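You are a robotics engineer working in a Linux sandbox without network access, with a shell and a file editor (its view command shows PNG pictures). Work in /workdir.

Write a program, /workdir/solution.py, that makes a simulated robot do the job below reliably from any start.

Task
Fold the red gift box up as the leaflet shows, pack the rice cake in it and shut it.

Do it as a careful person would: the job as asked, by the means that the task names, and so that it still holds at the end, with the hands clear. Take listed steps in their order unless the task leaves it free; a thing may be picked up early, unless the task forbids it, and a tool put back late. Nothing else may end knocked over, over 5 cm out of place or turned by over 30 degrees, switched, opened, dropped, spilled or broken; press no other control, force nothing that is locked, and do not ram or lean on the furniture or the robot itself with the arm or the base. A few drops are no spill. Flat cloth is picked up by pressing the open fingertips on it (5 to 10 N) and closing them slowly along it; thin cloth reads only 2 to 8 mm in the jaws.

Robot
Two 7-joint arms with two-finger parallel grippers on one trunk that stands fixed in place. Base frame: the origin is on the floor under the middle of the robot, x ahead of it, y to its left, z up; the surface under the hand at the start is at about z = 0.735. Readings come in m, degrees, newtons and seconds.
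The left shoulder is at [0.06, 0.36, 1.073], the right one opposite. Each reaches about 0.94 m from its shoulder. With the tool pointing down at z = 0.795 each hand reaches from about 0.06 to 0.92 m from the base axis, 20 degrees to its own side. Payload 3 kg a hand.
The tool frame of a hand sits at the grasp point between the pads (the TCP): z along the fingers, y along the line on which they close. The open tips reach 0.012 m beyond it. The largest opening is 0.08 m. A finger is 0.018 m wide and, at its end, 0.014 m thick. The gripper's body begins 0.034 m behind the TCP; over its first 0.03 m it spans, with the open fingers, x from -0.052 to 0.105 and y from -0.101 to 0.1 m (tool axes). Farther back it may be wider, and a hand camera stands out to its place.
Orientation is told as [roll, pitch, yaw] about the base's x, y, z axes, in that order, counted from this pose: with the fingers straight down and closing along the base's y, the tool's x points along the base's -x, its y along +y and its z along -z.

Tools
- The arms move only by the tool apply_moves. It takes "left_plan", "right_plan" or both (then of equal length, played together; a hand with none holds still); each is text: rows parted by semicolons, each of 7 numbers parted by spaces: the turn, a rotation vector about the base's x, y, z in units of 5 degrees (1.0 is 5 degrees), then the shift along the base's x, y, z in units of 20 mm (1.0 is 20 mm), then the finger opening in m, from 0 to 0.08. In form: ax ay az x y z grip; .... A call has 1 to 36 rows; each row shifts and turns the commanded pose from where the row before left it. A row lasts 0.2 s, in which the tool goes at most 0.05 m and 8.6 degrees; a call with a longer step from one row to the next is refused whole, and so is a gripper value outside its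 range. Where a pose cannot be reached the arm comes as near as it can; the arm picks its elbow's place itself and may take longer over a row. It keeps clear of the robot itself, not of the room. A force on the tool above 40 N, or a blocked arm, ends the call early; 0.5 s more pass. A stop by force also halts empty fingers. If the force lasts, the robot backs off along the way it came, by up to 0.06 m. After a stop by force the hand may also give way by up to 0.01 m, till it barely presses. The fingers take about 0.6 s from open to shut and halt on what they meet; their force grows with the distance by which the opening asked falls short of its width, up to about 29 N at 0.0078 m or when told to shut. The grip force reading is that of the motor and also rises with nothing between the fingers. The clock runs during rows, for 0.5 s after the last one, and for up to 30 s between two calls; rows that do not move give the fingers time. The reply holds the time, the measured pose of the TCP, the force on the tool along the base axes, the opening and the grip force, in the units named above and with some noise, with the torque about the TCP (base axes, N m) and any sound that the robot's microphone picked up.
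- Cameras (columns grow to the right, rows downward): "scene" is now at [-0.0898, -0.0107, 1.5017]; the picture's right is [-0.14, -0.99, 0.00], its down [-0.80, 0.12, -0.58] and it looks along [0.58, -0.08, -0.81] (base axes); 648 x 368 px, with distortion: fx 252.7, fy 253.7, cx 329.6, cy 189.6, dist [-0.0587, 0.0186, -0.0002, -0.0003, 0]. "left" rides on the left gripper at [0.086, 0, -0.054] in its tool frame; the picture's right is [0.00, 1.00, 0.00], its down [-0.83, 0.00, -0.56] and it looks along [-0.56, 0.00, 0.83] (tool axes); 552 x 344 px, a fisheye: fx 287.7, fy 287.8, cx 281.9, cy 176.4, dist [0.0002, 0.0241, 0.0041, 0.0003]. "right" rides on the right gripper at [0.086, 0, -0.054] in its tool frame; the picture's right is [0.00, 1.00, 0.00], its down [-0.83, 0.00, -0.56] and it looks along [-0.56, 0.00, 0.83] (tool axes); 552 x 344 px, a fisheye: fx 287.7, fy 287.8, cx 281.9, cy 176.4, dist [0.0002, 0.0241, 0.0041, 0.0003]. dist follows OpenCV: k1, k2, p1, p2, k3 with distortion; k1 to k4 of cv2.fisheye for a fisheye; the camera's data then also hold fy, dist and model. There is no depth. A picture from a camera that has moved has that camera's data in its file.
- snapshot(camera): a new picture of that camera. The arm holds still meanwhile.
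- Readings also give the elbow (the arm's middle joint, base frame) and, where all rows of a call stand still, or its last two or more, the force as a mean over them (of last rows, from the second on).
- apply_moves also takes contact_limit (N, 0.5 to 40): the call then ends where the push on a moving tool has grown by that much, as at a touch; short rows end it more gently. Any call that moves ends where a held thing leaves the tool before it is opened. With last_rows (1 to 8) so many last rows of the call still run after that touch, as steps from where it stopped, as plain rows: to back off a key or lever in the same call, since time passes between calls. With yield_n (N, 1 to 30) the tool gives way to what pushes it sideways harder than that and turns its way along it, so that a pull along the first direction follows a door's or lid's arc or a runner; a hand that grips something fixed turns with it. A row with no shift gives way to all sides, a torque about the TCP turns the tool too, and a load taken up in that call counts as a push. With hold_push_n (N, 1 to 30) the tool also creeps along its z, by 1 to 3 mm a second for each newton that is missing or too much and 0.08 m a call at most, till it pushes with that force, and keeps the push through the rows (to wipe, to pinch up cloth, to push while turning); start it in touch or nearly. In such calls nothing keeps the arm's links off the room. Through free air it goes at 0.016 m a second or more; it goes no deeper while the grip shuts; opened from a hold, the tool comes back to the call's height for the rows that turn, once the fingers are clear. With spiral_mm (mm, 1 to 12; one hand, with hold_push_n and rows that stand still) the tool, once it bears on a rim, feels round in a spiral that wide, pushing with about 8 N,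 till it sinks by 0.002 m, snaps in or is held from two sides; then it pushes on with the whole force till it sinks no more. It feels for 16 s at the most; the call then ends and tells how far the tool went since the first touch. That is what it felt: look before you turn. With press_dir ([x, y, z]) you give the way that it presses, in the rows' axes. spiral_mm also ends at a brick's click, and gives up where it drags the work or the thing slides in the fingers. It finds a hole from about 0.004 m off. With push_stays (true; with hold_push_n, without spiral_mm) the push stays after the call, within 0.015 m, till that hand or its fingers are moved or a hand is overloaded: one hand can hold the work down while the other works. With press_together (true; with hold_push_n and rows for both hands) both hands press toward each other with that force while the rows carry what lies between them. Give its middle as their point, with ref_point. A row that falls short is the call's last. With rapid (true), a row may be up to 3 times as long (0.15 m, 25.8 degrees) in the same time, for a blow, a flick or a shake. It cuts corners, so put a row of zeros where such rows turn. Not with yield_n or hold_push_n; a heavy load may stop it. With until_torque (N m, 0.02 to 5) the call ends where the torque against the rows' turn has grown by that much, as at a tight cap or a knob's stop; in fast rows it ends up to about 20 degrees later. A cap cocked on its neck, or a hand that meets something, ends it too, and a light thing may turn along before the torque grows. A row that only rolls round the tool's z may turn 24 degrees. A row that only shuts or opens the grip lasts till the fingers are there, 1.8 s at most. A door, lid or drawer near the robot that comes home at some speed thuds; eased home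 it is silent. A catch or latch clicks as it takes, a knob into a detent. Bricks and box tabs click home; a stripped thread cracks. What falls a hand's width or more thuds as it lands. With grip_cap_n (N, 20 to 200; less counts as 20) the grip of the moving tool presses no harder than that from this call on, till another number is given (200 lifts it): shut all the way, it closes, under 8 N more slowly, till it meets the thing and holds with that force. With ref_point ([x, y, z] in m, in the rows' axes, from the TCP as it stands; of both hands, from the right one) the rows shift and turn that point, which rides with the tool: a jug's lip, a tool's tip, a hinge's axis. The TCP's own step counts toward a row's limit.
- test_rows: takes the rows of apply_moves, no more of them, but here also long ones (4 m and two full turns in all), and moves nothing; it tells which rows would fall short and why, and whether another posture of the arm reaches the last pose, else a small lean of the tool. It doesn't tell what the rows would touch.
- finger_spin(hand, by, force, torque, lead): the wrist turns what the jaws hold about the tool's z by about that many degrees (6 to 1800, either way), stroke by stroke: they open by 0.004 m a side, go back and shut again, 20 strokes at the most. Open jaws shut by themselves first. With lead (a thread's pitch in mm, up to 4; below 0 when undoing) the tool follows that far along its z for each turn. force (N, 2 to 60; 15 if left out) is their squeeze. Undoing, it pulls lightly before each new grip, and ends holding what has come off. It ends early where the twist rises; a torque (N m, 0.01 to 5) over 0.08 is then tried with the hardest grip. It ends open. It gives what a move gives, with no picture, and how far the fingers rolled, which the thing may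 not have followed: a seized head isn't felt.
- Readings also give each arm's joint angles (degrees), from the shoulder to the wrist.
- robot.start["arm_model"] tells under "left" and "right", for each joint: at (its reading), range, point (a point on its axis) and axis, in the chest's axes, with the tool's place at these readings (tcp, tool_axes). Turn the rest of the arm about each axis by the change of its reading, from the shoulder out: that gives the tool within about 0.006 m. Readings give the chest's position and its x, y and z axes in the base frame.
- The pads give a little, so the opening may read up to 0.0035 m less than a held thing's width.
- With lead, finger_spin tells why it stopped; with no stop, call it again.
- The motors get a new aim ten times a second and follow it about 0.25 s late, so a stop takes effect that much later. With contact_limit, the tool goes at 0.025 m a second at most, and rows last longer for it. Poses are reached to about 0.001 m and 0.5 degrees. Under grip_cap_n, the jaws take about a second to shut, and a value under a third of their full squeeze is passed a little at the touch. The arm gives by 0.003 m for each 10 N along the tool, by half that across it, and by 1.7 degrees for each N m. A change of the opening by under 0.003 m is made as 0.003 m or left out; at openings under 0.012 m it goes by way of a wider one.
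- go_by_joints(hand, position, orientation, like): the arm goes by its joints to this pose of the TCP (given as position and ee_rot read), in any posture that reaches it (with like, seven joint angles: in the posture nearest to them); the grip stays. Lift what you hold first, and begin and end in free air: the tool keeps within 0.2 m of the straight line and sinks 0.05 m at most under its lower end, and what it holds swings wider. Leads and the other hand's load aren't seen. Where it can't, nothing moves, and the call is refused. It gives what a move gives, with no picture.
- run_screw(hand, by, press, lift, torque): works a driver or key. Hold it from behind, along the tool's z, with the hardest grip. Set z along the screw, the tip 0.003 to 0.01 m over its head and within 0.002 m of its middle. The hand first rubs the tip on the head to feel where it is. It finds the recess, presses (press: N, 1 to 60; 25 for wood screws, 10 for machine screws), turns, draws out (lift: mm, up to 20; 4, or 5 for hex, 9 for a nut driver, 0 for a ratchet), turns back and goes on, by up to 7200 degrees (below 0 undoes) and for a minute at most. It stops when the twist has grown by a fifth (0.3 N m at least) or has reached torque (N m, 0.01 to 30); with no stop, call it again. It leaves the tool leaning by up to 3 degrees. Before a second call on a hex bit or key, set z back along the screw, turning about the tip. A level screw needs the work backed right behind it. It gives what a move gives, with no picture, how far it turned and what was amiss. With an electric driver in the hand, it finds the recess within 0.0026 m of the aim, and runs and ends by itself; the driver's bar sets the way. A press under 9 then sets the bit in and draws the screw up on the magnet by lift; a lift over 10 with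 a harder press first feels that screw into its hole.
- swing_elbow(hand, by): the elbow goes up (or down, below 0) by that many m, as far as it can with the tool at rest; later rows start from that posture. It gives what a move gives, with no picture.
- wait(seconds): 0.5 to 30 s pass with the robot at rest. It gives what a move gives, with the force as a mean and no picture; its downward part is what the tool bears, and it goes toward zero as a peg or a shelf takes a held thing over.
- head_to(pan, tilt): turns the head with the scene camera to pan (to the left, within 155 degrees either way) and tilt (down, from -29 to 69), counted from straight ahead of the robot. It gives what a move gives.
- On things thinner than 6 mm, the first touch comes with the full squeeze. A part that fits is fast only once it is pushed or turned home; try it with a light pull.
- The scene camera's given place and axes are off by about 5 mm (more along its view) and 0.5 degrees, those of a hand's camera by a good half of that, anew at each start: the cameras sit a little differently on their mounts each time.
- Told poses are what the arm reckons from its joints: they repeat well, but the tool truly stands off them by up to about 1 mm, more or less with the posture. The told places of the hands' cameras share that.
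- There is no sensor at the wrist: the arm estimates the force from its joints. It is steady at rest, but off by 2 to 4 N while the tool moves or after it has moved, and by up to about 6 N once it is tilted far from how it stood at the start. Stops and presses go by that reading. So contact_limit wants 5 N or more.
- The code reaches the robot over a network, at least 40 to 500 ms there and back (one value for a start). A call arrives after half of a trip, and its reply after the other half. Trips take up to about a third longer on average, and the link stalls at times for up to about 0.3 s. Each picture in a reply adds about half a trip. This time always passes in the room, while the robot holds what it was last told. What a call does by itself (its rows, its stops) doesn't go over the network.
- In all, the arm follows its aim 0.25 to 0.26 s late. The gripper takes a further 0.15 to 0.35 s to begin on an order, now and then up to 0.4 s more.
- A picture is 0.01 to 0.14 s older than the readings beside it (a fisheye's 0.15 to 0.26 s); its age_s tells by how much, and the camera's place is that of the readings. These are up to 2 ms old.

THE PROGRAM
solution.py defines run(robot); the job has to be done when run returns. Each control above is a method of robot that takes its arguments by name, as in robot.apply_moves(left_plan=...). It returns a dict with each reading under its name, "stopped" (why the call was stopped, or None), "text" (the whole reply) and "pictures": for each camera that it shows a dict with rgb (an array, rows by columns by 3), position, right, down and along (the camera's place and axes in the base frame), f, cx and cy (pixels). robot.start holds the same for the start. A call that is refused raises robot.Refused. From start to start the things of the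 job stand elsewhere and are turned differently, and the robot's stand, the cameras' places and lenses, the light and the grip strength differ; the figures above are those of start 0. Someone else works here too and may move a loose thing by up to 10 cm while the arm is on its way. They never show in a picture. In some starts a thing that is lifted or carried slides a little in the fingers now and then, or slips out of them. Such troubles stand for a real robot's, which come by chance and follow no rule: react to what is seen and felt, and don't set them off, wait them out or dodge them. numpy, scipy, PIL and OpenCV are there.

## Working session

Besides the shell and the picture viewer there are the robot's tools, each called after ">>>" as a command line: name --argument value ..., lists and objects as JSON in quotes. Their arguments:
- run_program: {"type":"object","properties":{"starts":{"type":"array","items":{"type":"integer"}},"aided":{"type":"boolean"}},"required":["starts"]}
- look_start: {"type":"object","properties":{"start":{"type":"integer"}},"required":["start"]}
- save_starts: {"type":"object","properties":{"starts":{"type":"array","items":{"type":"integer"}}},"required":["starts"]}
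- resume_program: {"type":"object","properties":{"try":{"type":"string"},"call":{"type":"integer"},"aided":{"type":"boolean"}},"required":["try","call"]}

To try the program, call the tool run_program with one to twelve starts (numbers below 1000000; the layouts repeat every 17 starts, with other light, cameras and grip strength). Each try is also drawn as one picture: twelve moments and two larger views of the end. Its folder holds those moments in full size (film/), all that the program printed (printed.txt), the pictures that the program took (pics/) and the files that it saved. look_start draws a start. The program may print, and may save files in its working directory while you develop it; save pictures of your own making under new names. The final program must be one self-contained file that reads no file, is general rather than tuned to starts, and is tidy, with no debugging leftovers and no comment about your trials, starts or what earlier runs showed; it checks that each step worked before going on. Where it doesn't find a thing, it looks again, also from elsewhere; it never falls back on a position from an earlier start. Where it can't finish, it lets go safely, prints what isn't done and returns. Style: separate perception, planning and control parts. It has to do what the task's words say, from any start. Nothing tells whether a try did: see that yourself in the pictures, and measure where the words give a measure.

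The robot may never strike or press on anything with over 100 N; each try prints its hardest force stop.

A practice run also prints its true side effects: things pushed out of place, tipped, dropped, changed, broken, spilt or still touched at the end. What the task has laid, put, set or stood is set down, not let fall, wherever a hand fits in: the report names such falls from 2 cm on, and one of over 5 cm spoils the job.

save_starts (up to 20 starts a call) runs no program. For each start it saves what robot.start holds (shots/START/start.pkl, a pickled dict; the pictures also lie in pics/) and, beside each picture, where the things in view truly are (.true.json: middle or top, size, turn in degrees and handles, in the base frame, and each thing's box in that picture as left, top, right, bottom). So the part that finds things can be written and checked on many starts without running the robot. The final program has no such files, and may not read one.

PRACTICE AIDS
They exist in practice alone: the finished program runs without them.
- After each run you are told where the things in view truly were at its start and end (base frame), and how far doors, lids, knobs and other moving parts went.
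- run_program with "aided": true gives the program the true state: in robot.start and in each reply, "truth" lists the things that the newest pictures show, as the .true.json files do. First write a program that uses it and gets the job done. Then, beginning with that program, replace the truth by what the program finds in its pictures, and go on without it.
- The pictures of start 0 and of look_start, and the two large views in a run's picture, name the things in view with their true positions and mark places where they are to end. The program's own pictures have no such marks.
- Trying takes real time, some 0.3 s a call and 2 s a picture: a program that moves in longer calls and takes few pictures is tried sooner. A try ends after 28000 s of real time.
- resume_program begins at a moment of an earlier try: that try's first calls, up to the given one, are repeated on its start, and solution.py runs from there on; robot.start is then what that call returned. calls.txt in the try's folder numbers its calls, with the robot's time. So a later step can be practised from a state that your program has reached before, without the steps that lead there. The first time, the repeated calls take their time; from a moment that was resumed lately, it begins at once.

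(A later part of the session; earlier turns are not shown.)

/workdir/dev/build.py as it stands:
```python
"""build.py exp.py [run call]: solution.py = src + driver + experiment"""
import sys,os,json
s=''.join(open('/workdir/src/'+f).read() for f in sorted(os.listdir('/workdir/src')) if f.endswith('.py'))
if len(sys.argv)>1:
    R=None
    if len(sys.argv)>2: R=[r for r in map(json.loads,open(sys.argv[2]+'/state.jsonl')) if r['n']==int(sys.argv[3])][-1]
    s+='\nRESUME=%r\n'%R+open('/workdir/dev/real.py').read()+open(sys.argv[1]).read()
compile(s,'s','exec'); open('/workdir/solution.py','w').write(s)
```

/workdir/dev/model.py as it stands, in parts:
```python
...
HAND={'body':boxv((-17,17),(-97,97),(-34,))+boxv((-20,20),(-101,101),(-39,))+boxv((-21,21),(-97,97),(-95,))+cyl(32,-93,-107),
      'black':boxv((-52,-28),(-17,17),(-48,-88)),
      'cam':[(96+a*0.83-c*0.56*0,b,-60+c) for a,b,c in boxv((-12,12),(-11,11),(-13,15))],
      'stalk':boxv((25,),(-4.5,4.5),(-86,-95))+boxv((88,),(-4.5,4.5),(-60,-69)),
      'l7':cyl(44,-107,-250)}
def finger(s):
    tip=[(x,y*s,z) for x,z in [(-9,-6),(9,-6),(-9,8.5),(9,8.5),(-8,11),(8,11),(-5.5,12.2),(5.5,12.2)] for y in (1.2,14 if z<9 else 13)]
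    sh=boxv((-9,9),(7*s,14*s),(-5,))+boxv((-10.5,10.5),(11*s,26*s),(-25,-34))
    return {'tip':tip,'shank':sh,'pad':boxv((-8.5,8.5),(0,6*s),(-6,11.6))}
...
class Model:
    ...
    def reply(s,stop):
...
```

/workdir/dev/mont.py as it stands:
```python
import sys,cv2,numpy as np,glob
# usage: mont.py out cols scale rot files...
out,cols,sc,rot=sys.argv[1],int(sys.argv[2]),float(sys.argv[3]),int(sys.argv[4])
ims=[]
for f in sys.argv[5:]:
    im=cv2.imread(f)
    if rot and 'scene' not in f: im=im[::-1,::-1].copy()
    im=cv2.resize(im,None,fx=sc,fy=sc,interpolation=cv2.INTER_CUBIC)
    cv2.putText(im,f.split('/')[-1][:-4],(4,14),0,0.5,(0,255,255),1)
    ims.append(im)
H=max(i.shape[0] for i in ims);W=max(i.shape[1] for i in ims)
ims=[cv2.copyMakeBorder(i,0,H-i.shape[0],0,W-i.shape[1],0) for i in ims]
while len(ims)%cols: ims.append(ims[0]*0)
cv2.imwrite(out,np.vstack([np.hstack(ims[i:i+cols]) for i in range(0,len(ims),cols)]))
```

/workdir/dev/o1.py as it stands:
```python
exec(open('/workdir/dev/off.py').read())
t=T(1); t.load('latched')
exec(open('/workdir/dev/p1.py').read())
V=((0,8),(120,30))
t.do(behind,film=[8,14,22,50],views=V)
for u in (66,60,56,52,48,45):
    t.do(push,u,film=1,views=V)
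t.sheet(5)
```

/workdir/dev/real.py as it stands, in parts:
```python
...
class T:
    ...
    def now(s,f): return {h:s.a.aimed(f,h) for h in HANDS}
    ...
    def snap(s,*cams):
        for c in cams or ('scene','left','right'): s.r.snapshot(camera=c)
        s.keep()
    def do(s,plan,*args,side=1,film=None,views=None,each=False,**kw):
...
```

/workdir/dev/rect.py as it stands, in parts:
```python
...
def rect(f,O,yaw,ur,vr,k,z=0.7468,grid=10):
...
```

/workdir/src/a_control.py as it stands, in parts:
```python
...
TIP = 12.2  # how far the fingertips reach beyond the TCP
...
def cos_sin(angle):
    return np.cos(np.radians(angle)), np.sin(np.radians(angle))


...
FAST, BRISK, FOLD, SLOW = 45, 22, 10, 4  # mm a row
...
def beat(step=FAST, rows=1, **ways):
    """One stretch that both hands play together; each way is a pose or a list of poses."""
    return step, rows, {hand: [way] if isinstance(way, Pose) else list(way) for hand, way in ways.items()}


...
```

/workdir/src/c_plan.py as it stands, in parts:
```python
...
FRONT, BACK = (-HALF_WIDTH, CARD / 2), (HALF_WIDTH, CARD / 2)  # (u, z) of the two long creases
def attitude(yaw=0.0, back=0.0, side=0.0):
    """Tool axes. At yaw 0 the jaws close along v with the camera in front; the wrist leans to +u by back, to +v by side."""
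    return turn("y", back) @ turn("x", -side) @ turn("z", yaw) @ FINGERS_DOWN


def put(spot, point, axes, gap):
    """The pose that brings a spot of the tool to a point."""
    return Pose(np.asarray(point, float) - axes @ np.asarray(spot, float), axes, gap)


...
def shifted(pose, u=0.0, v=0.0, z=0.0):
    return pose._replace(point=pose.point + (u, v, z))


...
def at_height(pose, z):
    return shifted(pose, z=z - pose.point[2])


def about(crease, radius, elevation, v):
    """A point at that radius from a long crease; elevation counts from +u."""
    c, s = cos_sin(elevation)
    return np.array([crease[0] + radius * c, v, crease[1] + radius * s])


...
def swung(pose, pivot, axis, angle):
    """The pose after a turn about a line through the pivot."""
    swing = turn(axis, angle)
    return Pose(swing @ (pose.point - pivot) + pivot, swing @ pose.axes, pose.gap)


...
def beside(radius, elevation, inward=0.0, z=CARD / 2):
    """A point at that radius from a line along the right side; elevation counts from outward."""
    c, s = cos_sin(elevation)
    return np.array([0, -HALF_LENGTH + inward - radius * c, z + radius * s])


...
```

View /workdir/dev/a.png

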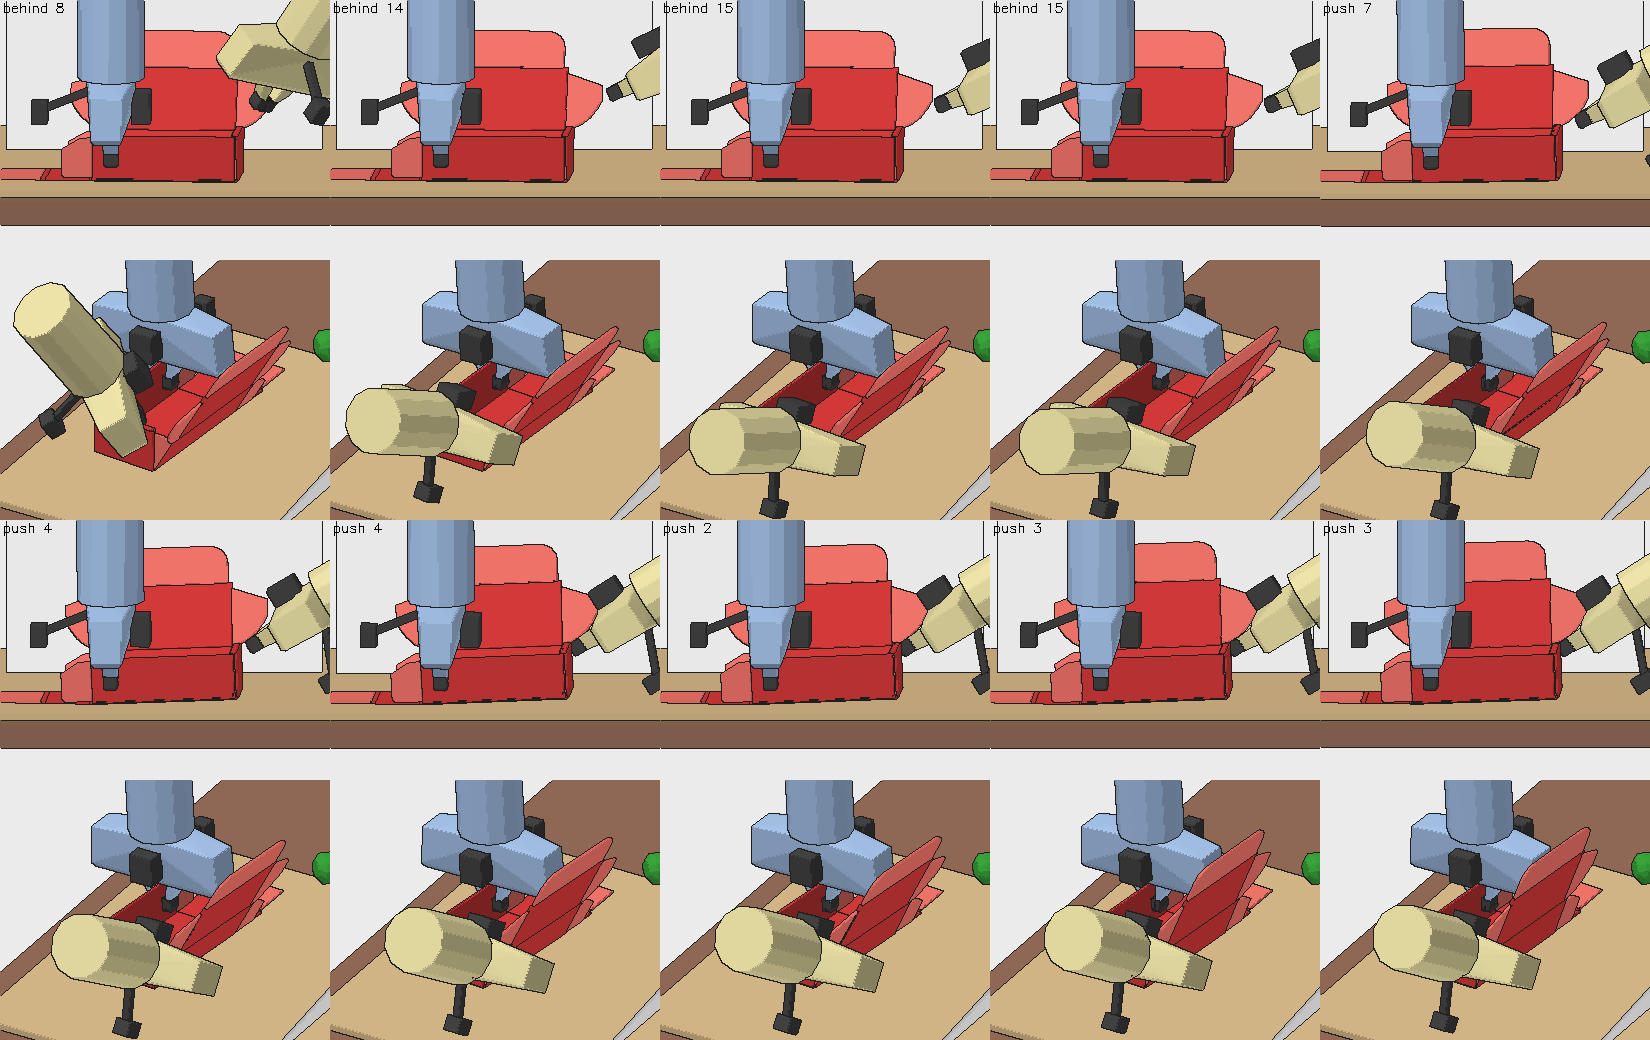

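```bash
cd /workdir; cat dev/kin.py | head -40; cat > dev/s1.py <<'E'
exec(open('/workdir/dev/off.py').read())
from model import HAND,finger,panels
from scipy.spatial import ConvexHull
from matplotlib.path import Path
def cloud(v):
    v=np.array(v,float); P=[v]
    for t in ConvexHull(v).simplices:
        n=int(max(np.linalg.norm(v[t]-v[np.roll(t,1)],axis=1))/7)+1
        w=np.array([(i,j,n-i-j) for i in range(n+1) for j in range(n+1-i)])/n; P.append(w@v[t])
    P=np.vstack(P); return P[np.unique((P//5).astype(int),axis=0,return_index=True)[1]]
def hand(gap):
    parts=dict(HAND)
    for s in (1,-1):
        for k,v in finger(s).items(): parts[k+str(s)]=np.array(v)+[0,s*gap/2,0]
    C={k:cloud(v) for k,v in parts.items()}; return np.vstack(list(C.values())),np.concatenate([[k]*len(v) for k,v in C.items()])
def halfw(r): return np.interp(r,[0,58,62,70,90,102,124,141,200,201],[100,100,95,112,130,136,136,90,85,0])
res=[]
for gap in (0,76):
  H,N=hand(gap)
  for yaw in range(-40,181,20):
    for back in (-20,0,15,30,45):
      for side in (-45,-30,-15,0,15):
        A=attitude(yaw,back,side); Q=H@A.T
        best=None
        for z in range(0,75,8):
          if (Q[:,2]+z).min()<5: continue
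          for v in range(-200,0,10):
            P=Q+[0,v,z]; sc=[]
            for B in (72,90):
                c,s=cos_sin(B); 
                # u offset at which each point meets the plane
                r=(P[:,2]-1.4)/s; du=P[:,0]-r*c; ins=np.abs(P[:,1])<halfw(r)
                low=ins&(r<62)&(r>36)&(np.abs(P[:,1])<88); high=ins&(r>=66)
                if not low.any(): sc.append(-99); break
                d0=du[low].min(); k=np.where(low)[0][du[low].argmin()]
                sc.append(np.degrees(((du[high]-d0)/(r[high]-59)).min()) if high.any() else 30)
            if best is None or min(sc)>best[0]: best=(min(sc),gap,yaw,back,side,v,z,N[k] if min(sc)>-99 else '')
        if best and best[0]>0: res.append(best)
for r in sorted(res,key=lambda r:abs(r[3])+abs(r[4])+abs(r[2])/4)[:45]: print('%.0f'%r[0],r[1:])
E
time python3 dev/s1.py
```

```text
import numpy as np, pickle
from scipy.spatial.transform import Rotation as Rot
D=pickle.load(open('/workdir/shots/1/start.pkl','rb'))
CH=np.array(D['chest position'])
class Arm:
    def __init__(s,h):
        m=D['arm_model'][h]; s.h=h
        s.at=np.radians(m['at']); s.rng=np.radians(m['range']); s.pt=np.array(m['point'])+CH
        s.ax=np.array(m['axis']); s.ax/=np.linalg.norm(s.ax,axis=1)[:,None]
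        s.tcp=np.array(m['tcp'])+CH; s.Rt=np.array(m['tool_axes']).T
    def fk(s,q):
        R=np.eye(3);t=np.zeros(3);P=[];A=[]
        for i in range(7):
            P.append(R@s.pt[i]+t);A.append(R@s.ax[i])
            a=s.ax[i];d=q[i]-s.at[i];K=np.array([[0,-a[2],a[1]],[a[2],0,-a[0]],[-a[1],a[0],0]])
            Ri=np.eye(3)+np.sin(d)*K+(1-np.cos(d))*K@K
            t=R@(s.pt[i]-Ri@s.pt[i])+t;R=R@Ri
        return R@s.tcp+t,R@s.Rt,np.array(P),np.array(A)
    def ik(s,p,R,q,it=60):
        q=q.copy()
        for _ in range(it):
            pp,RR,P,A=s.fk(q)
            e=np.r_[p-pp,0.3*Rot.from_matrix(R@RR.T).as_rotvec()]
            if np.linalg.norm(e)<1e-5: break
            J=np.vstack([np.cross(A,pp-P).T,0.3*A.T])
            dq=J.T@np.linalg.solve(J@J.T+1e-5*np.eye(6),e)
            q=np.clip(q+dq*min(1,0.2/np.abs(dq).max()),s.rng[:,0],s.rng[:,1])
        return q,np.linalg.norm(e)
if __name__=='__main__':
    np.set_printoptions(precision=0,suppress=True,linewidth=200)
    R0=np.diag([-1.,1,-1]);a=Arm('right')
    ry=lambda d:Rot.from_euler('y',d,degrees=True).as_matrix()
    rz=lambda d:Rot.from_euler('z',d,degrees=True).as_matrix()
    for p in [(0.33,-0.11,0.76),(0.27,-0.25,0.76),(0.42,-0.2,0.76)]:
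        q,_=a.ik(np.array(p),rz(90)@R0,a.at)
        print(p)
        for t in range(0,61,15):
            q,e=a.ik(np.array(p),ry(-t)@rz(90)@R0,q);print('  ',t,np.degrees(q),round(e,4))Traceback (most recent call last):
  File "/workdir/dev/s1.py", line 4, in <module>
    from matplotlib.path import Path
ModuleNotFoundError: No module named 'matplotlib'

real	0m0.767s
user	0m0.801s
sys	0m0.109s
```

```bash
cd /workdir; sed -i '/matplotlib/d' dev/s1.py; time python3 dev/s1.py
```

```text
12 (0, -20, -20, 0, -130, 24, np.str_('cam'))
12 (76, -20, -20, 0, -130, 24, np.str_('cam'))
6 (0, -40, -20, 0, -140, 24, np.str_('cam'))
3 (0, 0, -20, -15, -80, 24, np.str_('cam'))
6 (0, 0, 30, 15, -190, 24, np.str_('body'))
4 (76, 0, 30, 15, -190, 32, np.str_('body'))
21 (76, 0, 45, 0, -130, 40, np.str_('pad1'))
18 (0, 0, -20, -30, -60, 32, np.str_('cam'))
15 (0, 0, 45, -15, -100, 48, np.str_('tip1'))
31 (0, 0, 45, 15, -190, 24, np.str_('body'))
19 (76, 0, 45, -15, -140, 32, np.str_('tip1'))
25 (76, 0, 45, 15, -190, 32, np.str_('body'))
2 (76, 20, 45, -15, -130, 40, np.str_('tip1'))
16 (0, 0, 45, -30, -90, 48, np.str_('pad-1'))
11 (76, 0, 45, -30, -120, 40, np.str_('pad1'))
0 (0, 20, 45, -30, -90, 56, np.str_('pad1'))
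2 (76, -20, 45, -30, -130, 40, np.str_('pad1'))
9 (0, -40, 30, -45, -10, 24, np.str_('body'))
8 (76, -40, 30, -45, -10, 32, np.str_('body'))
11 (0, 0, 45, -45, -80, 56, np.str_('tip-1'))
6 (0, 180, 30, 15, -190, 24, np.str_('body'))
4 (76, 180, 30, 15, -190, 32, np.str_('body'))
9 (0, -20, 45, -45, -90, 48, np.str_('tip-1'))
15 (76, -20, 45, -45, -130, 32, np.str_('tip1'))
3 (76, -40, 45, -45, -70, 32, np.str_('tip-1'))
real	0m13.682s
user	0m13.801s
sys	0m0.072s
```

```bash
cd /workdir; cat > dev/p1.py <<'E'
def prod(a,v=-78,r=50): return put((7.5,45,11.3),about(BACK,r,a,v)+(1.4,0,0),attitude(back=45),76)
def behind(now):
    R=now['right']._replace(gap=26)
    return [beat(right=R),beat(right=[at_height(R,90),shifted(prod(40,-205),z=55,u=-30),prod(40,-190)]),beat(right=prod(40)),beat(FOLD,right=[prod(55),prod(68)])]
def push(a): return [beat(SLOW,right=prod(a))]
E
sed -i 's/for u in (66,60,56,52,48,45)/for u in (74,78,82,86,90,94)/; s/film=\[8,14,22,50\]/film=[8,11,14,50]/' dev/o1.py; python3 dev/o1.py
```

```text
behind t=70 d[-2.  0.] y-0.9 t1 | F=87 B=64 rfe=89 rbe=89 ro=89 rt=90 ri=90 | !arms=6 B/Rtip+=3 F/Ltip+=32 F/Ltip-=33 rbe/ro=1 rfe/ro=1
push t=71 d[-2. -0.] y-1.2 t1 | F=88 B=68 rfe=89 rbe=89 ro=90 rt=90 ri=90 | B/Rtip+=3 F/Ltip+=31 F/Ltip-=34 rbe/ro=1 rfe/ro=1
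push t=72 d[-2. -0.] y-1.3 t1 | F=88 B=72 rfe=89 rbe=89 ro=90 rt=90 ri=90 | B/Rtip+=3 F/Ltip+=31 F/Ltip-=34 rbe/ro=1 rfe/ro=1
push t=73 d[-3. -0.] y-1.5 t1 | F=88 B=75 rfe=89 rbe=89 ro=90 rt=90 ri=90 | B/Rtip+=4 F/Ltip+=31 F/Ltip-=34 rbe/ro=1 rfe/ro=1
push t=74 d[-3. -0.] y-1.6 t1 | F=88 B=78 rfe=89 rbe=89 ro=90 rt=90 ri=90 | B/Rtip+=4 F/Ltip+=31 F/Ltip-=34 rbe/ro=1 rfe/ro=1
push t=75 d[-3. -0.] y-1.7 t1 | F=88 B=82 rfe=89 rbe=89 ro=90 rt=90 ri=90 | B/Rtip+=4 F/Ltip+=30 F/Ltip-=34 rbe/ro=1 rfe/ro=1
push t=76 d[-4. -0.] y-2.0 t1 | F=88 B=84 rfe=89 rbe=89 ro=90 rt=90 ri=90 | B/Rtip+=5 F/Ltip+=30 F/Ltip-=34 Lbody/Lid=1 rbe/ro=1 rfe/ro=1
```

```bash
cd /workdir; cat dev/p1.py > dev/r2.py; cat >> dev/r2.py <<'E'
def jaws(inward, z, yaw, gap): return put((0, 0, TIP), beside(0, 0, inward, z), attitude(yaw), gap)
def script(t):
    def go(*b):
        def ex(): return list(b)
        t.do(ex)
    go(beat(FOLD, right=jaws(3.4, 21, 0, 24), rows=2),beat(right=jaws(3.4, 21, 0, 8.5)),beat(3, right=jaws(3.4, 13, 0, 8.5)), beat(), beat(right=jaws(3.4, 22, 0, 8.5)))
    t.do(behind)
    for a in (76,82,88,94,100):
        t.do(push,a); print('   B',t.r.things['red gift box back wall']['now'],t.a.reply['right_force'],t.a.reply['left_ft_torque'])
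    t.snap('scene'); t.do(push,70); t.snap('right')
E
python3 dev/build.py dev/r2.py runs/018_start1 39
```

```text
(no output)
```

>>> resume_program --try "runs/018_start1" --call 39 --aided true

```text
start 1: the program ran to its end; ended at 91 s after 10 calls; force stops 0; side effects: gift box front is still touched; picture: runs/023_start1/film.png
truly, at the start (base frame, m): red gift box middle [0.425, -0.085, 0.745], turned -91.0 degrees; rice cake middle [0.563, 0.227, 0.761], turned 50.0 degrees; red gift box inside top [0.429, -0.085, 0.747], turned -91.0 degrees; red gift box right lid wing middle [0.574, -0.195, 0.745], turned to 0.0 degrees (shut 90.0, open 0.0); red gift box right back ear middle [0.499, -0.201, 0.745], turned to 0.0 degrees (shut 90.0, open 0.0); red gift box right wall top middle [0.424, -0.246, 0.745], turned to -0.0 degrees (shut 90.0, open 0.0); red gift box right inner wall middle [0.423, -0.278, 0.745], turned to -0.0 degrees (shut 90.0, open 0.0); red gift box right outer wall middle [0.424, -0.213, 0.745], turned to 0.0 degrees (shut 90.0, open 0.0); red gift box lid middle [0.576, -0.086, 0.745], turned to -0.0 degrees (shut 90.0, open 0.0); gift box leaflet middle [0.789, -0.089, 0.877], turned -91.0 degrees; red gift box back wall middle [0.501, -0.086, 0.745], turned to -0.0 degrees (shut 90.0, open 0.0); gift box work board middle [0.61, -0.087, 0.739], turned -91.0 degrees; red gift box tuck flap middle [0.646, -0.087, 0.745], turned to -0.0 degrees (shut 90.0, open 0.0); red gift box right front ear middle [0.35, -0.199, 0.745], turned to -0.0 degrees (shut 90.0, open 0.0); red gift box left inner wall middle [0.427, 0.108, 0.745], turned to -0.0 degrees (shut 90.0, open 0.0); red gift box left lid wing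 middle [0.576, 0.022, 0.745], turned to 0.0 degrees (shut 90.0, open 0.0)
truly, at the end (base frame, m): red gift box middle [0.427, -0.086, 0.749], turned -93.0 degrees; red gift box inside top [0.43, -0.087, 0.751], turned -93.0 degrees; red gift box left front ear middle [0.385, 0.031, 0.773], turned to -0.0 degrees (shut 90.0, open 0.0); red gift box right back ear middle [0.454, -0.183, 0.785], turned to 89.6 degrees (shut 90.0, open 0.0); red gift box right lid wing middle [0.489, -0.197, 0.854], turned to -1.0 degrees (shut 90.0, open 0.0); red gift box front wall middle [0.379, -0.084, 0.775], turned to 90.9 degrees (shut 90.0, open 0.0); red gift box left outer wall middle [0.434, 0.042, 0.749], turned to 1.1 degrees (shut 90.0, open 0.0); red gift box right outer wall middle [0.419, -0.184, 0.78], turned to 89.5 degrees (shut 90.0, open 0.0); red gift box right inner wall middle [0.419, -0.177, 0.781], turned to 98.7 degrees (shut 90.0, open 0.0); red gift box right wall top middle [0.417, -0.181, 0.809], turned to 80.5 degrees (shut 90.0, open 0.0); red gift box left wall top middle [0.435, 0.074, 0.749], turned to 0.2 degrees (shut 90.0, open 0.0); red gift box left back ear middle [0.485, 0.026, 0.779], turned to 0.0 degrees (shut 90.0, open 0.0); red gift box right front ear middle [0.394, -0.18, 0.776], turned to 89.4 degrees (shut 90.0, open 0.0); red gift box back wall middle [0.479, -0.089, 0.781], turned to 73.8 degrees (shut 90.0, open 0.0); red gift box left inner wall middle [0.437, 0.106, 0.75], turned to 0.5 degrees (shut 90.0, open 0.0); red gift box lid middle [0.495, -0.089, 0.854], turned to -0.1 degrees (shut 90.0, open 0.0)
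truly, parts that move: red gift box right lid wing turns from 90 (shut) to 0 (open) degrees: 0 at the start, -1.3 to 0 on the way, -1 at the end; red gift box right back ear turns from 90 (shut) to 0 (open) degrees: 0 at the start, 0 to 89.6 on the way, 89.6 at the end; red gift box right wall top turns from 90 (shut) to 0 (open) degrees: -0 at the start, -0 to 87.3 on the way, 80.5 at the end; red gift box right inner wall turns from 90 (shut) to 0 (open) degrees: -0 at the start, -0 to 99.4 on the way, 98.7 at the end; red gift box right outer wall turns from 90 (shut) to 0 (open) degrees: 0 at the start, 0 to 89.7 on the way, 89.5 at the end; red gift box lid turns from 90 (shut) to 0 (open) degrees: -0 at the start, -0.1 to -0 on the way, -0.1 at the end; red gift box back wall turns from 90 (shut) to 0 (open) degrees: -0 at the start, -0 to 74 on the way, 73.8 at the end; red gift box tuck flap turns from 90 (shut) to 0 (open) degrees: -0 at the start, -0 to -0 on the way, -0 at the end
40 ex.4 t=78 d[ 0. -1.] y0 t2 | F=87 B=56 rfe=89 rbe=89 ro=90 rt=81 ri=99 | l[0. 1. 3.] g3 r[ 2. -1. -0.] g10 heard: click
41 behind.3 t=83 d[-1. -1.] y0 t2 | F=90 B=64 rfe=89 rbe=89 ro=90 rt=80 ri=99 | l[-1.  1.  2.] g3 r[4. 2. 1.] g76 
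42 push.0 t=84 d[-1. -1.] y-1 t3 | F=90 B=70 rfe=89 rbe=89 ro=90 rt=80 ri=99 | l[-2.  1.  2.] g3 r[4. 1. 3.] g76 
   B 70.5 [3.6, 0.9, 2.6] [0.08, 0.1, -0.26]
43 push.0 t=85 d[-2. -1.] y-1 t4 | F=91 B=73 rfe=89 rbe=89 ro=90 rt=80 ri=99 | l[-2.  1.  2.] g3 r[6. 0. 3.] g76 
   B 73.3 [6.3, 0.1, 3.4] [0.06, 0.09, -0.35]
44 push.0 t=86 d[-4. -2.] y-2 t5 | F=91 B=74 rfe=89 rbe=89 ro=90 rt=80 ri=99 | l[-4.  1.  2.] g3 r[6. 3. 2.] g76 
   B 73.5 [6.5, 2.4, 1.6] [-0.13, -0.01, -0.61]
45 push.0 t=87 d[-7. -3.] y-4 t5 | F=91 B=74 rfe=89 rbe=89 ro=90 rt=80 ri=99 | l[-6.  2.  2.] g3 r[ 8. -0.  2.] g76 
   B 73.8 [7.7, -0.6, 2.4] [-0.22, -0.05, -0.7]
46 push.0 t=88 d[-9. -5.] y-6 t5 | F=91 B=74 rfe=89 rbe=89 ro=90 rt=80 ri=99 | l[-6.  2.  2.] g4 r[10.  0.  1.] g76 
   B 74.0 [10.1, -0.3, 1.1] [-0.23, -0.07, -0.75]
48 push.0 t=90 d[0. 0.] y0 t4 | F=91 B=74 rfe=89 rbe=90 ro=90 rt=80 ri=99 | l[-1.  0.  3.] g3 r[2. 1. 1.] g76
```

```bash
cd /workdir
ls runs/023_start1/pics runs/021_start1/pics runs/023_start1/film; python3 - <<'E'
import sys; sys.path.insert(0,'dev')
from rect import *
a=rect('runs/003_start1/pics/018_right',(0.425,-0.085),-1,(-115,-30),(-150,-80),10,grid=5)
b=rect('runs/003_start1/pics/018_right',(0.425,-0.085),-1,(30,115),(-150,-80),10,grid=5)
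cv2.imwrite('dev/a.png',np.hstack([a,b]))
E
```

```text
runs/021_start1/pics:
065_right.json
065_right.png

runs/023_start1/film:
00_73s.png
01_73s.png
02_78s.png
03_78s.png
04_78s.png
05_84s.png
06_84s.png
07_88s.png
08_88s.png
09_88s.png
10_91s.png
11_91s.png

runs/023_start1/pics:
063_scene.json
063_scene.png
065_right.json
065_right.png
```

View /workdir/dev/a.png

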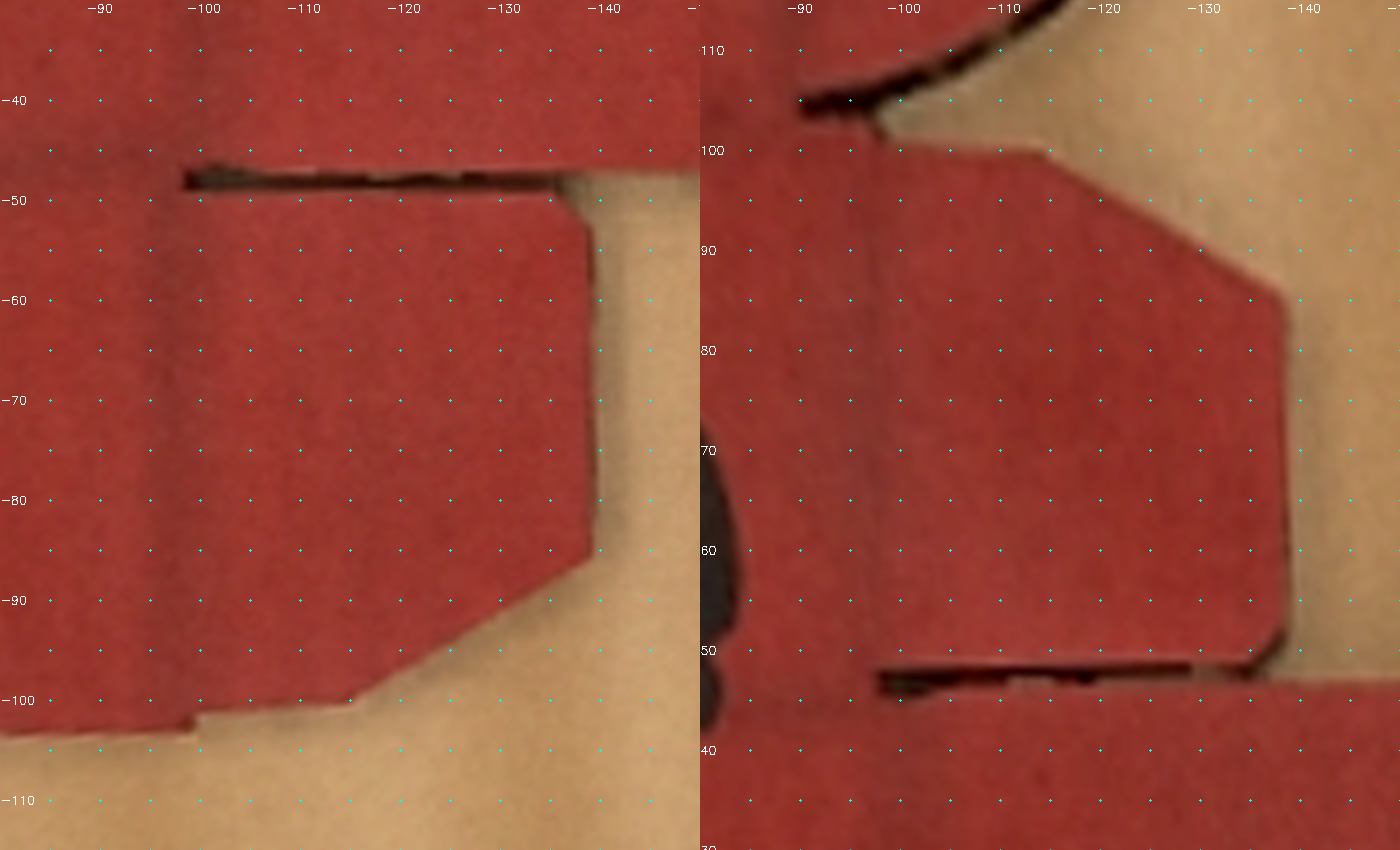

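```bash
cd /workdir; python3 - <<'E'
import json,numpy as np
for run in ('021','022','023'):
  for l in open(f'runs/{run}_start1/log.jsonl'):
    r=json.loads(l)
    A={t['name'][13:]:t for t in r['truth']}
    g=lambda k:A[k]['now'] if k in A else None
    print(run,r['n'],'%.1f'%r['time_s'],r['call'][:5],'F',g('front wall'),'B',g('back wall'),'lid',g('lid'),'ears',g('right front ear'),g('right back ear'),'side',g('right outer wall'),g('right wall top'),g('right inner wall'),A['']['tilt'] if '' in A else '',A['']['foot_top_z'] if '' in A else '',r.get('left_ft_torque'),r.get('right_force'),r.get('heard'))
E
python3 dev/mont.py dev/a.png 2 1.4 1 runs/023_start1/pics/065_right.png runs/021_start1/pics/065_right.png runs/023_start1/pics/063_scene.png runs/023_start1/film/10_91s.png
```

```text
021 40 75.1 apply F 86.4 B 55.9 lid -0.1 ears 89.2 89.4 side 88.8 87.0 78.2 0 [0.744, 0.748] [0.02, 0.01, -0.24] [1.9, 3.9, 0.0] None
021 41 76.9 apply F 86.7 B 55.9 lid -0.1 ears 89.4 89.3 side 89.7 70.5 107.2 0 [0.744, 0.747] [0.11, 0.03, -0.24] [0.4, 1.9, -0.2] None
021 42 78.0 apply F 86.7 B 55.9 lid -0.1 ears 89.4 89.3 side 89.7 70.5 107.2 0 [0.744, 0.747] [0.05, 0.02, -0.31] [1.3, 2.7, -0.5] None
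021 43 79.0 apply F 86.7 B 55.9 lid -0.1 ears 89.4 89.3 side 89.7 70.5 107.3 0 [0.744, 0.747] [0.06, 0.04, -0.28] [1.3, 1.9, 0.1] None
021 44 80.0 apply F 86.7 B 55.9 lid -0.1 ears 89.4 89.4 side 89.9 71.0 109.1 0 [0.744, 0.747] [0.01, 0.07, -0.26] [2.4, -0.6, 2.5] None
021 45 81.1 apply F 86.7 B 55.9 lid -0.1 ears 89.4 89.3 side 89.8 71.2 107.8 0 [0.744, 0.747] [0.14, 0.02, -0.15] [-0.5, 0.0, 1.5] None
021 46 82.6 apply F 86.9 B 55.9 lid -0.1 ears 89.4 89.2 side 89.7 82.1 97.1 0 [0.744, 0.747] [0.49, 0.09, -0.15] [0.1, -0.2, 5.8] click
021 47 83.8 apply F 87.1 B 55.9 lid -0.1 ears 89.3 89.1 side 89.5 82.3 96.9 0 [0.744, 0.747] [0.08, -0.03, -0.26] [0.7, -0.9, 2.2] None
021 48 85.0 apply F 87.2 B 55.9 lid -0.1 ears 89.3 89.1 side 89.5 82.3 96.9 0 [0.744, 0.747] [-0.15, 0.17, -0.05] [1.6, 0.8, 1.5] NoneTraceback (most recent call last):
  File "<stdin>", line 7, in <module>
KeyError: 'time_s'
```

View /workdir/dev/a.png

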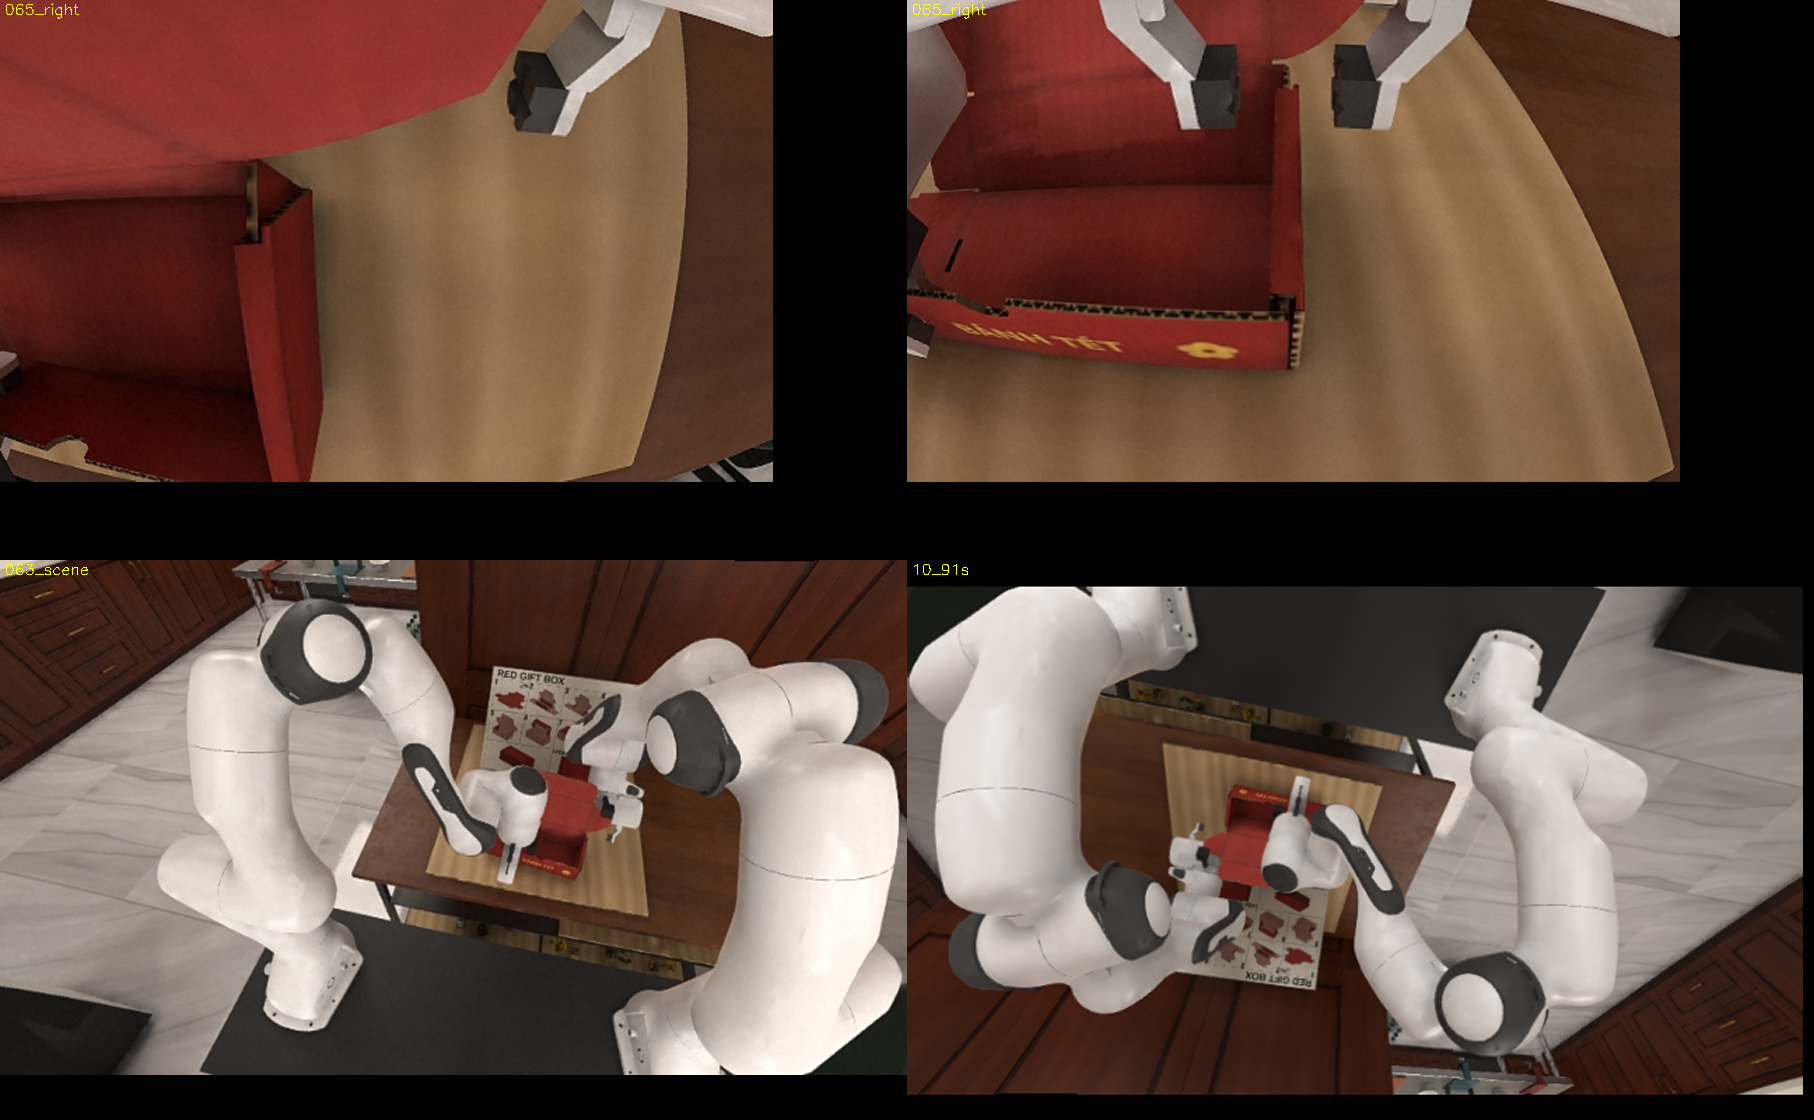

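```bash
cd /workdir; python3 - <<'E'
import json,numpy as np
for run in ('022','023'):
  for l in open(f'runs/{run}_start1/log.jsonl'):
    r=json.loads(l)
    if 'time_s' not in r: continue
    A={t['name'][13:]:t for t in r['truth']}
    g=lambda k:A[k]['now'] if k in A else None
    print(run,r['n'],'%.1f'%r['time_s'],'F',g('front wall'),'B',g('back wall'),'lid',g('lid'),'ears',g('right front ear'),g('right back ear'),'side',g('right outer wall'),g('right wall top'),g('right inner wall'),A['']['tilt'] if '' in A else '',A['']['foot_top_z'] if '' in A else '',r.get('left_ft_torque'),r.get('left_ee_rot'),r.get('right_force'),r.get('heard'))
E
```

```text
022 40 75.1 F 86.4 B 55.9 lid -0.1 ears 89.2 89.4 side 88.8 87.0 78.2 0 [0.744, 0.748] [0.02, 0.01, -0.24] [3.1, 0.0, -93.3] [1.9, 3.9, 0.0] None
022 41 76.5 F 86.8 B 55.9 lid -0.1 ears 89.4 89.4 side 89.9 70.1 109.9 0 [0.744, 0.747] [-0.03, -0.01, -0.17] [3.1, 0.2, -93.1] [1.2, -0.1, 0.1] None
022 42 77.5 F 86.8 B 55.9 lid -0.1 ears 89.5 89.4 side 90.0 78.0 102.3 0 [0.744, 0.747] [0.0, -0.01, -0.14] [3.1, 0.2, -93.1] [-1.0, -1.8, 7.5] None
022 43 78.4 F 86.9 B 55.9 lid -0.1 ears 89.5 89.5 side 90.0 80.0 100.4 0 [0.744, 0.747] [0.12, 0.03, -0.14] [3.1, 0.2, -93.1] [-1.2, -0.8, 8.0] click
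022 44 81.5 F 87.2 B 55.9 lid -0.1 ears 89.4 None side 89.6 79.4 99.8 0 [0.744, 0.747] [-0.07, 0.28, -0.05] [3.0, 0.2, -93.0] [-0.5, 0.6, 1.2] None
022 45 83.5 F 87.3 B 55.9 lid -0.1 ears 89.4 None side 89.6 79.4 99.8 0 [0.744, 0.747] [0.24, 0.13, -0.14] [3.1, 0.1, -93.0] [-0.4, 0.5, 2.3] None
022 47 86.8 F 87.3 B 55.9 lid -0.1 ears None 89.1 side None None None 0 [0.744, 0.747] [-0.04, 0.26, 0.0] [0.2, -24.0, -93.0] [1.4, -0.1, 1.8] None
022 48 89.4 F 87.4 B 74.4 lid 35.9 ears None 89.5 side None 79.4 99.8 0 [0.744, 0.747] [-0.05, 0.25, -0.12] [0.2, -24.0, -93.3] [2.0, -0.3, 3.9] None
022 50 91.7 F 87.5 B 74.2 lid 15.4 ears None 89.5 side None None None 0 [0.744, 0.747] [-0.05, 0.27, -0.06] [0.2, -24.0, -93.2] [1.2, -1.3, 1.0] None
023 40 77.8 F 87.2 B 55.9 lid -0.1 ears 89.4 89.2 side 89.6 81.0 99.4 2 [0.745, 0.754] [-0.51, -0.08, 0.02] [3.2, -0.9, -93.2] [1.6, -0.9, -0.1] click
023 41 82.8 F 89.5 B 63.5 lid -0.1 ears 89.4 89.2 side 89.6 80.5 98.7 2 [0.744, 0.752] [0.08, 0.12, -0.11] [3.0, 0.1, -93.3] [4.0, 1.5, 1.3] None
023 42 83.9 F 89.7 B 70.5 lid -0.1 ears 89.4 89.2 side 89.6 80.5 98.7 3 [0.744, 0.753] [0.08, 0.1, -0.26] [3.1, 0.1, -93.5] [3.6, 0.9, 2.6] None
023 43 84.9 F 90.8 B 73.3 lid -0.1 ears 89.4 89.3 side 89.6 80.5 98.7 4 [0.744, 0.755] [0.06, 0.09, -0.35] [3.1, 0.1, -93.7] [6.3, 0.1, 3.4] None
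023 44 86.0 F 91.3 B 73.5 lid -0.1 ears 89.4 89.3 side 89.6 80.5 98.7 5 [0.744, 0.756] [-0.13, -0.01, -0.61] [3.2, 0.1, -94.2] [6.5, 2.4, 1.6] None
023 45 87.0 F 91.3 B 73.8 lid -0.1 ears 89.4 89.3 side 89.6 80.5 98.7 5 [0.744, 0.757] [-0.22, -0.05, -0.7] [3.2, 0.0, -94.4] [7.7, -0.6, 2.4] None
023 46 88.0 F 91.3 B 74.0 lid -0.1 ears 89.4 89.3 side 89.6 80.5 98.7 5 [0.744, 0.757] [-0.23, -0.07, -0.75] [3.2, 0.0, -94.5] [10.1, -0.3, 1.1] None
023 48 90.3 F 91.0 B 73.9 lid -0.1 ears 89.4 89.6 side 89.5 80.5 98.7 4 [0.744, 0.755] [0.14, -0.01, -0.06] [3.0, 0.3, -93.1] [2.4, 0.7, 0.8] None
```

```bash
cd /workdir; cat dev/p1.py > dev/r2.py; cat >> dev/r2.py <<'E'
def jaws(inward, z, yaw, gap): return put((0, 0, TIP), beside(0, 0, inward, z), attitude(yaw), gap)
def script(t):
    def go(*b):
        def ex(): return list(b)
        t.do(ex); print('   F',t.r.things['red gift box front wall']['now'],'B',t.r.things['red gift box back wall']['now'],t.a.reply['right_force'],t.a.reply['left_ft_torque'],t.a.reply['left_ee_rot'])
    go(beat(FOLD, right=jaws(3.4, 21, 0, 24), rows=2),beat(right=jaws(3.4, 21, 0, 8.5)),beat(3, right=jaws(3.4, 13, 0, 8.5)), beat(), beat(right=jaws(3.4, 17, 0, 8.5)))
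    L=t.now(t.f)['left']
    for a in (79,71,62,76,90): go(beat(left=swung(L, about(FRONT, 0, 0, 0), "y", a-87),rows=2))
    L=t.now(t.f)['left']; R=t.now(t.f)['right']._replace(gap=26)
    go(beat(right=at_height(R,33)._replace(gap=8.5)),beat(right=R._replace(point=at_height(R,33).point),left=L._replace(gap=24)),beat(right=[at_height(R,90),shifted(prod(40,-205),z=55,u=-30),prod(40,-190)]),beat(right=prod(40),left=shifted(L._replace(gap=24),v=-115)),beat(left=shifted(L,v=-115)))
    for a in (72,80,88,96,104,112):
        go(beat(SLOW if a>72 else FOLD,right=prod(a)))
        if t.r.things['red gift box back wall']['now']>86: break
    go(beat(FOLD,right=prod(60))); t.snap('right')
E
python3 dev/build.py dev/r2.py runs/018_start1 39
```

```text
(no output)
```

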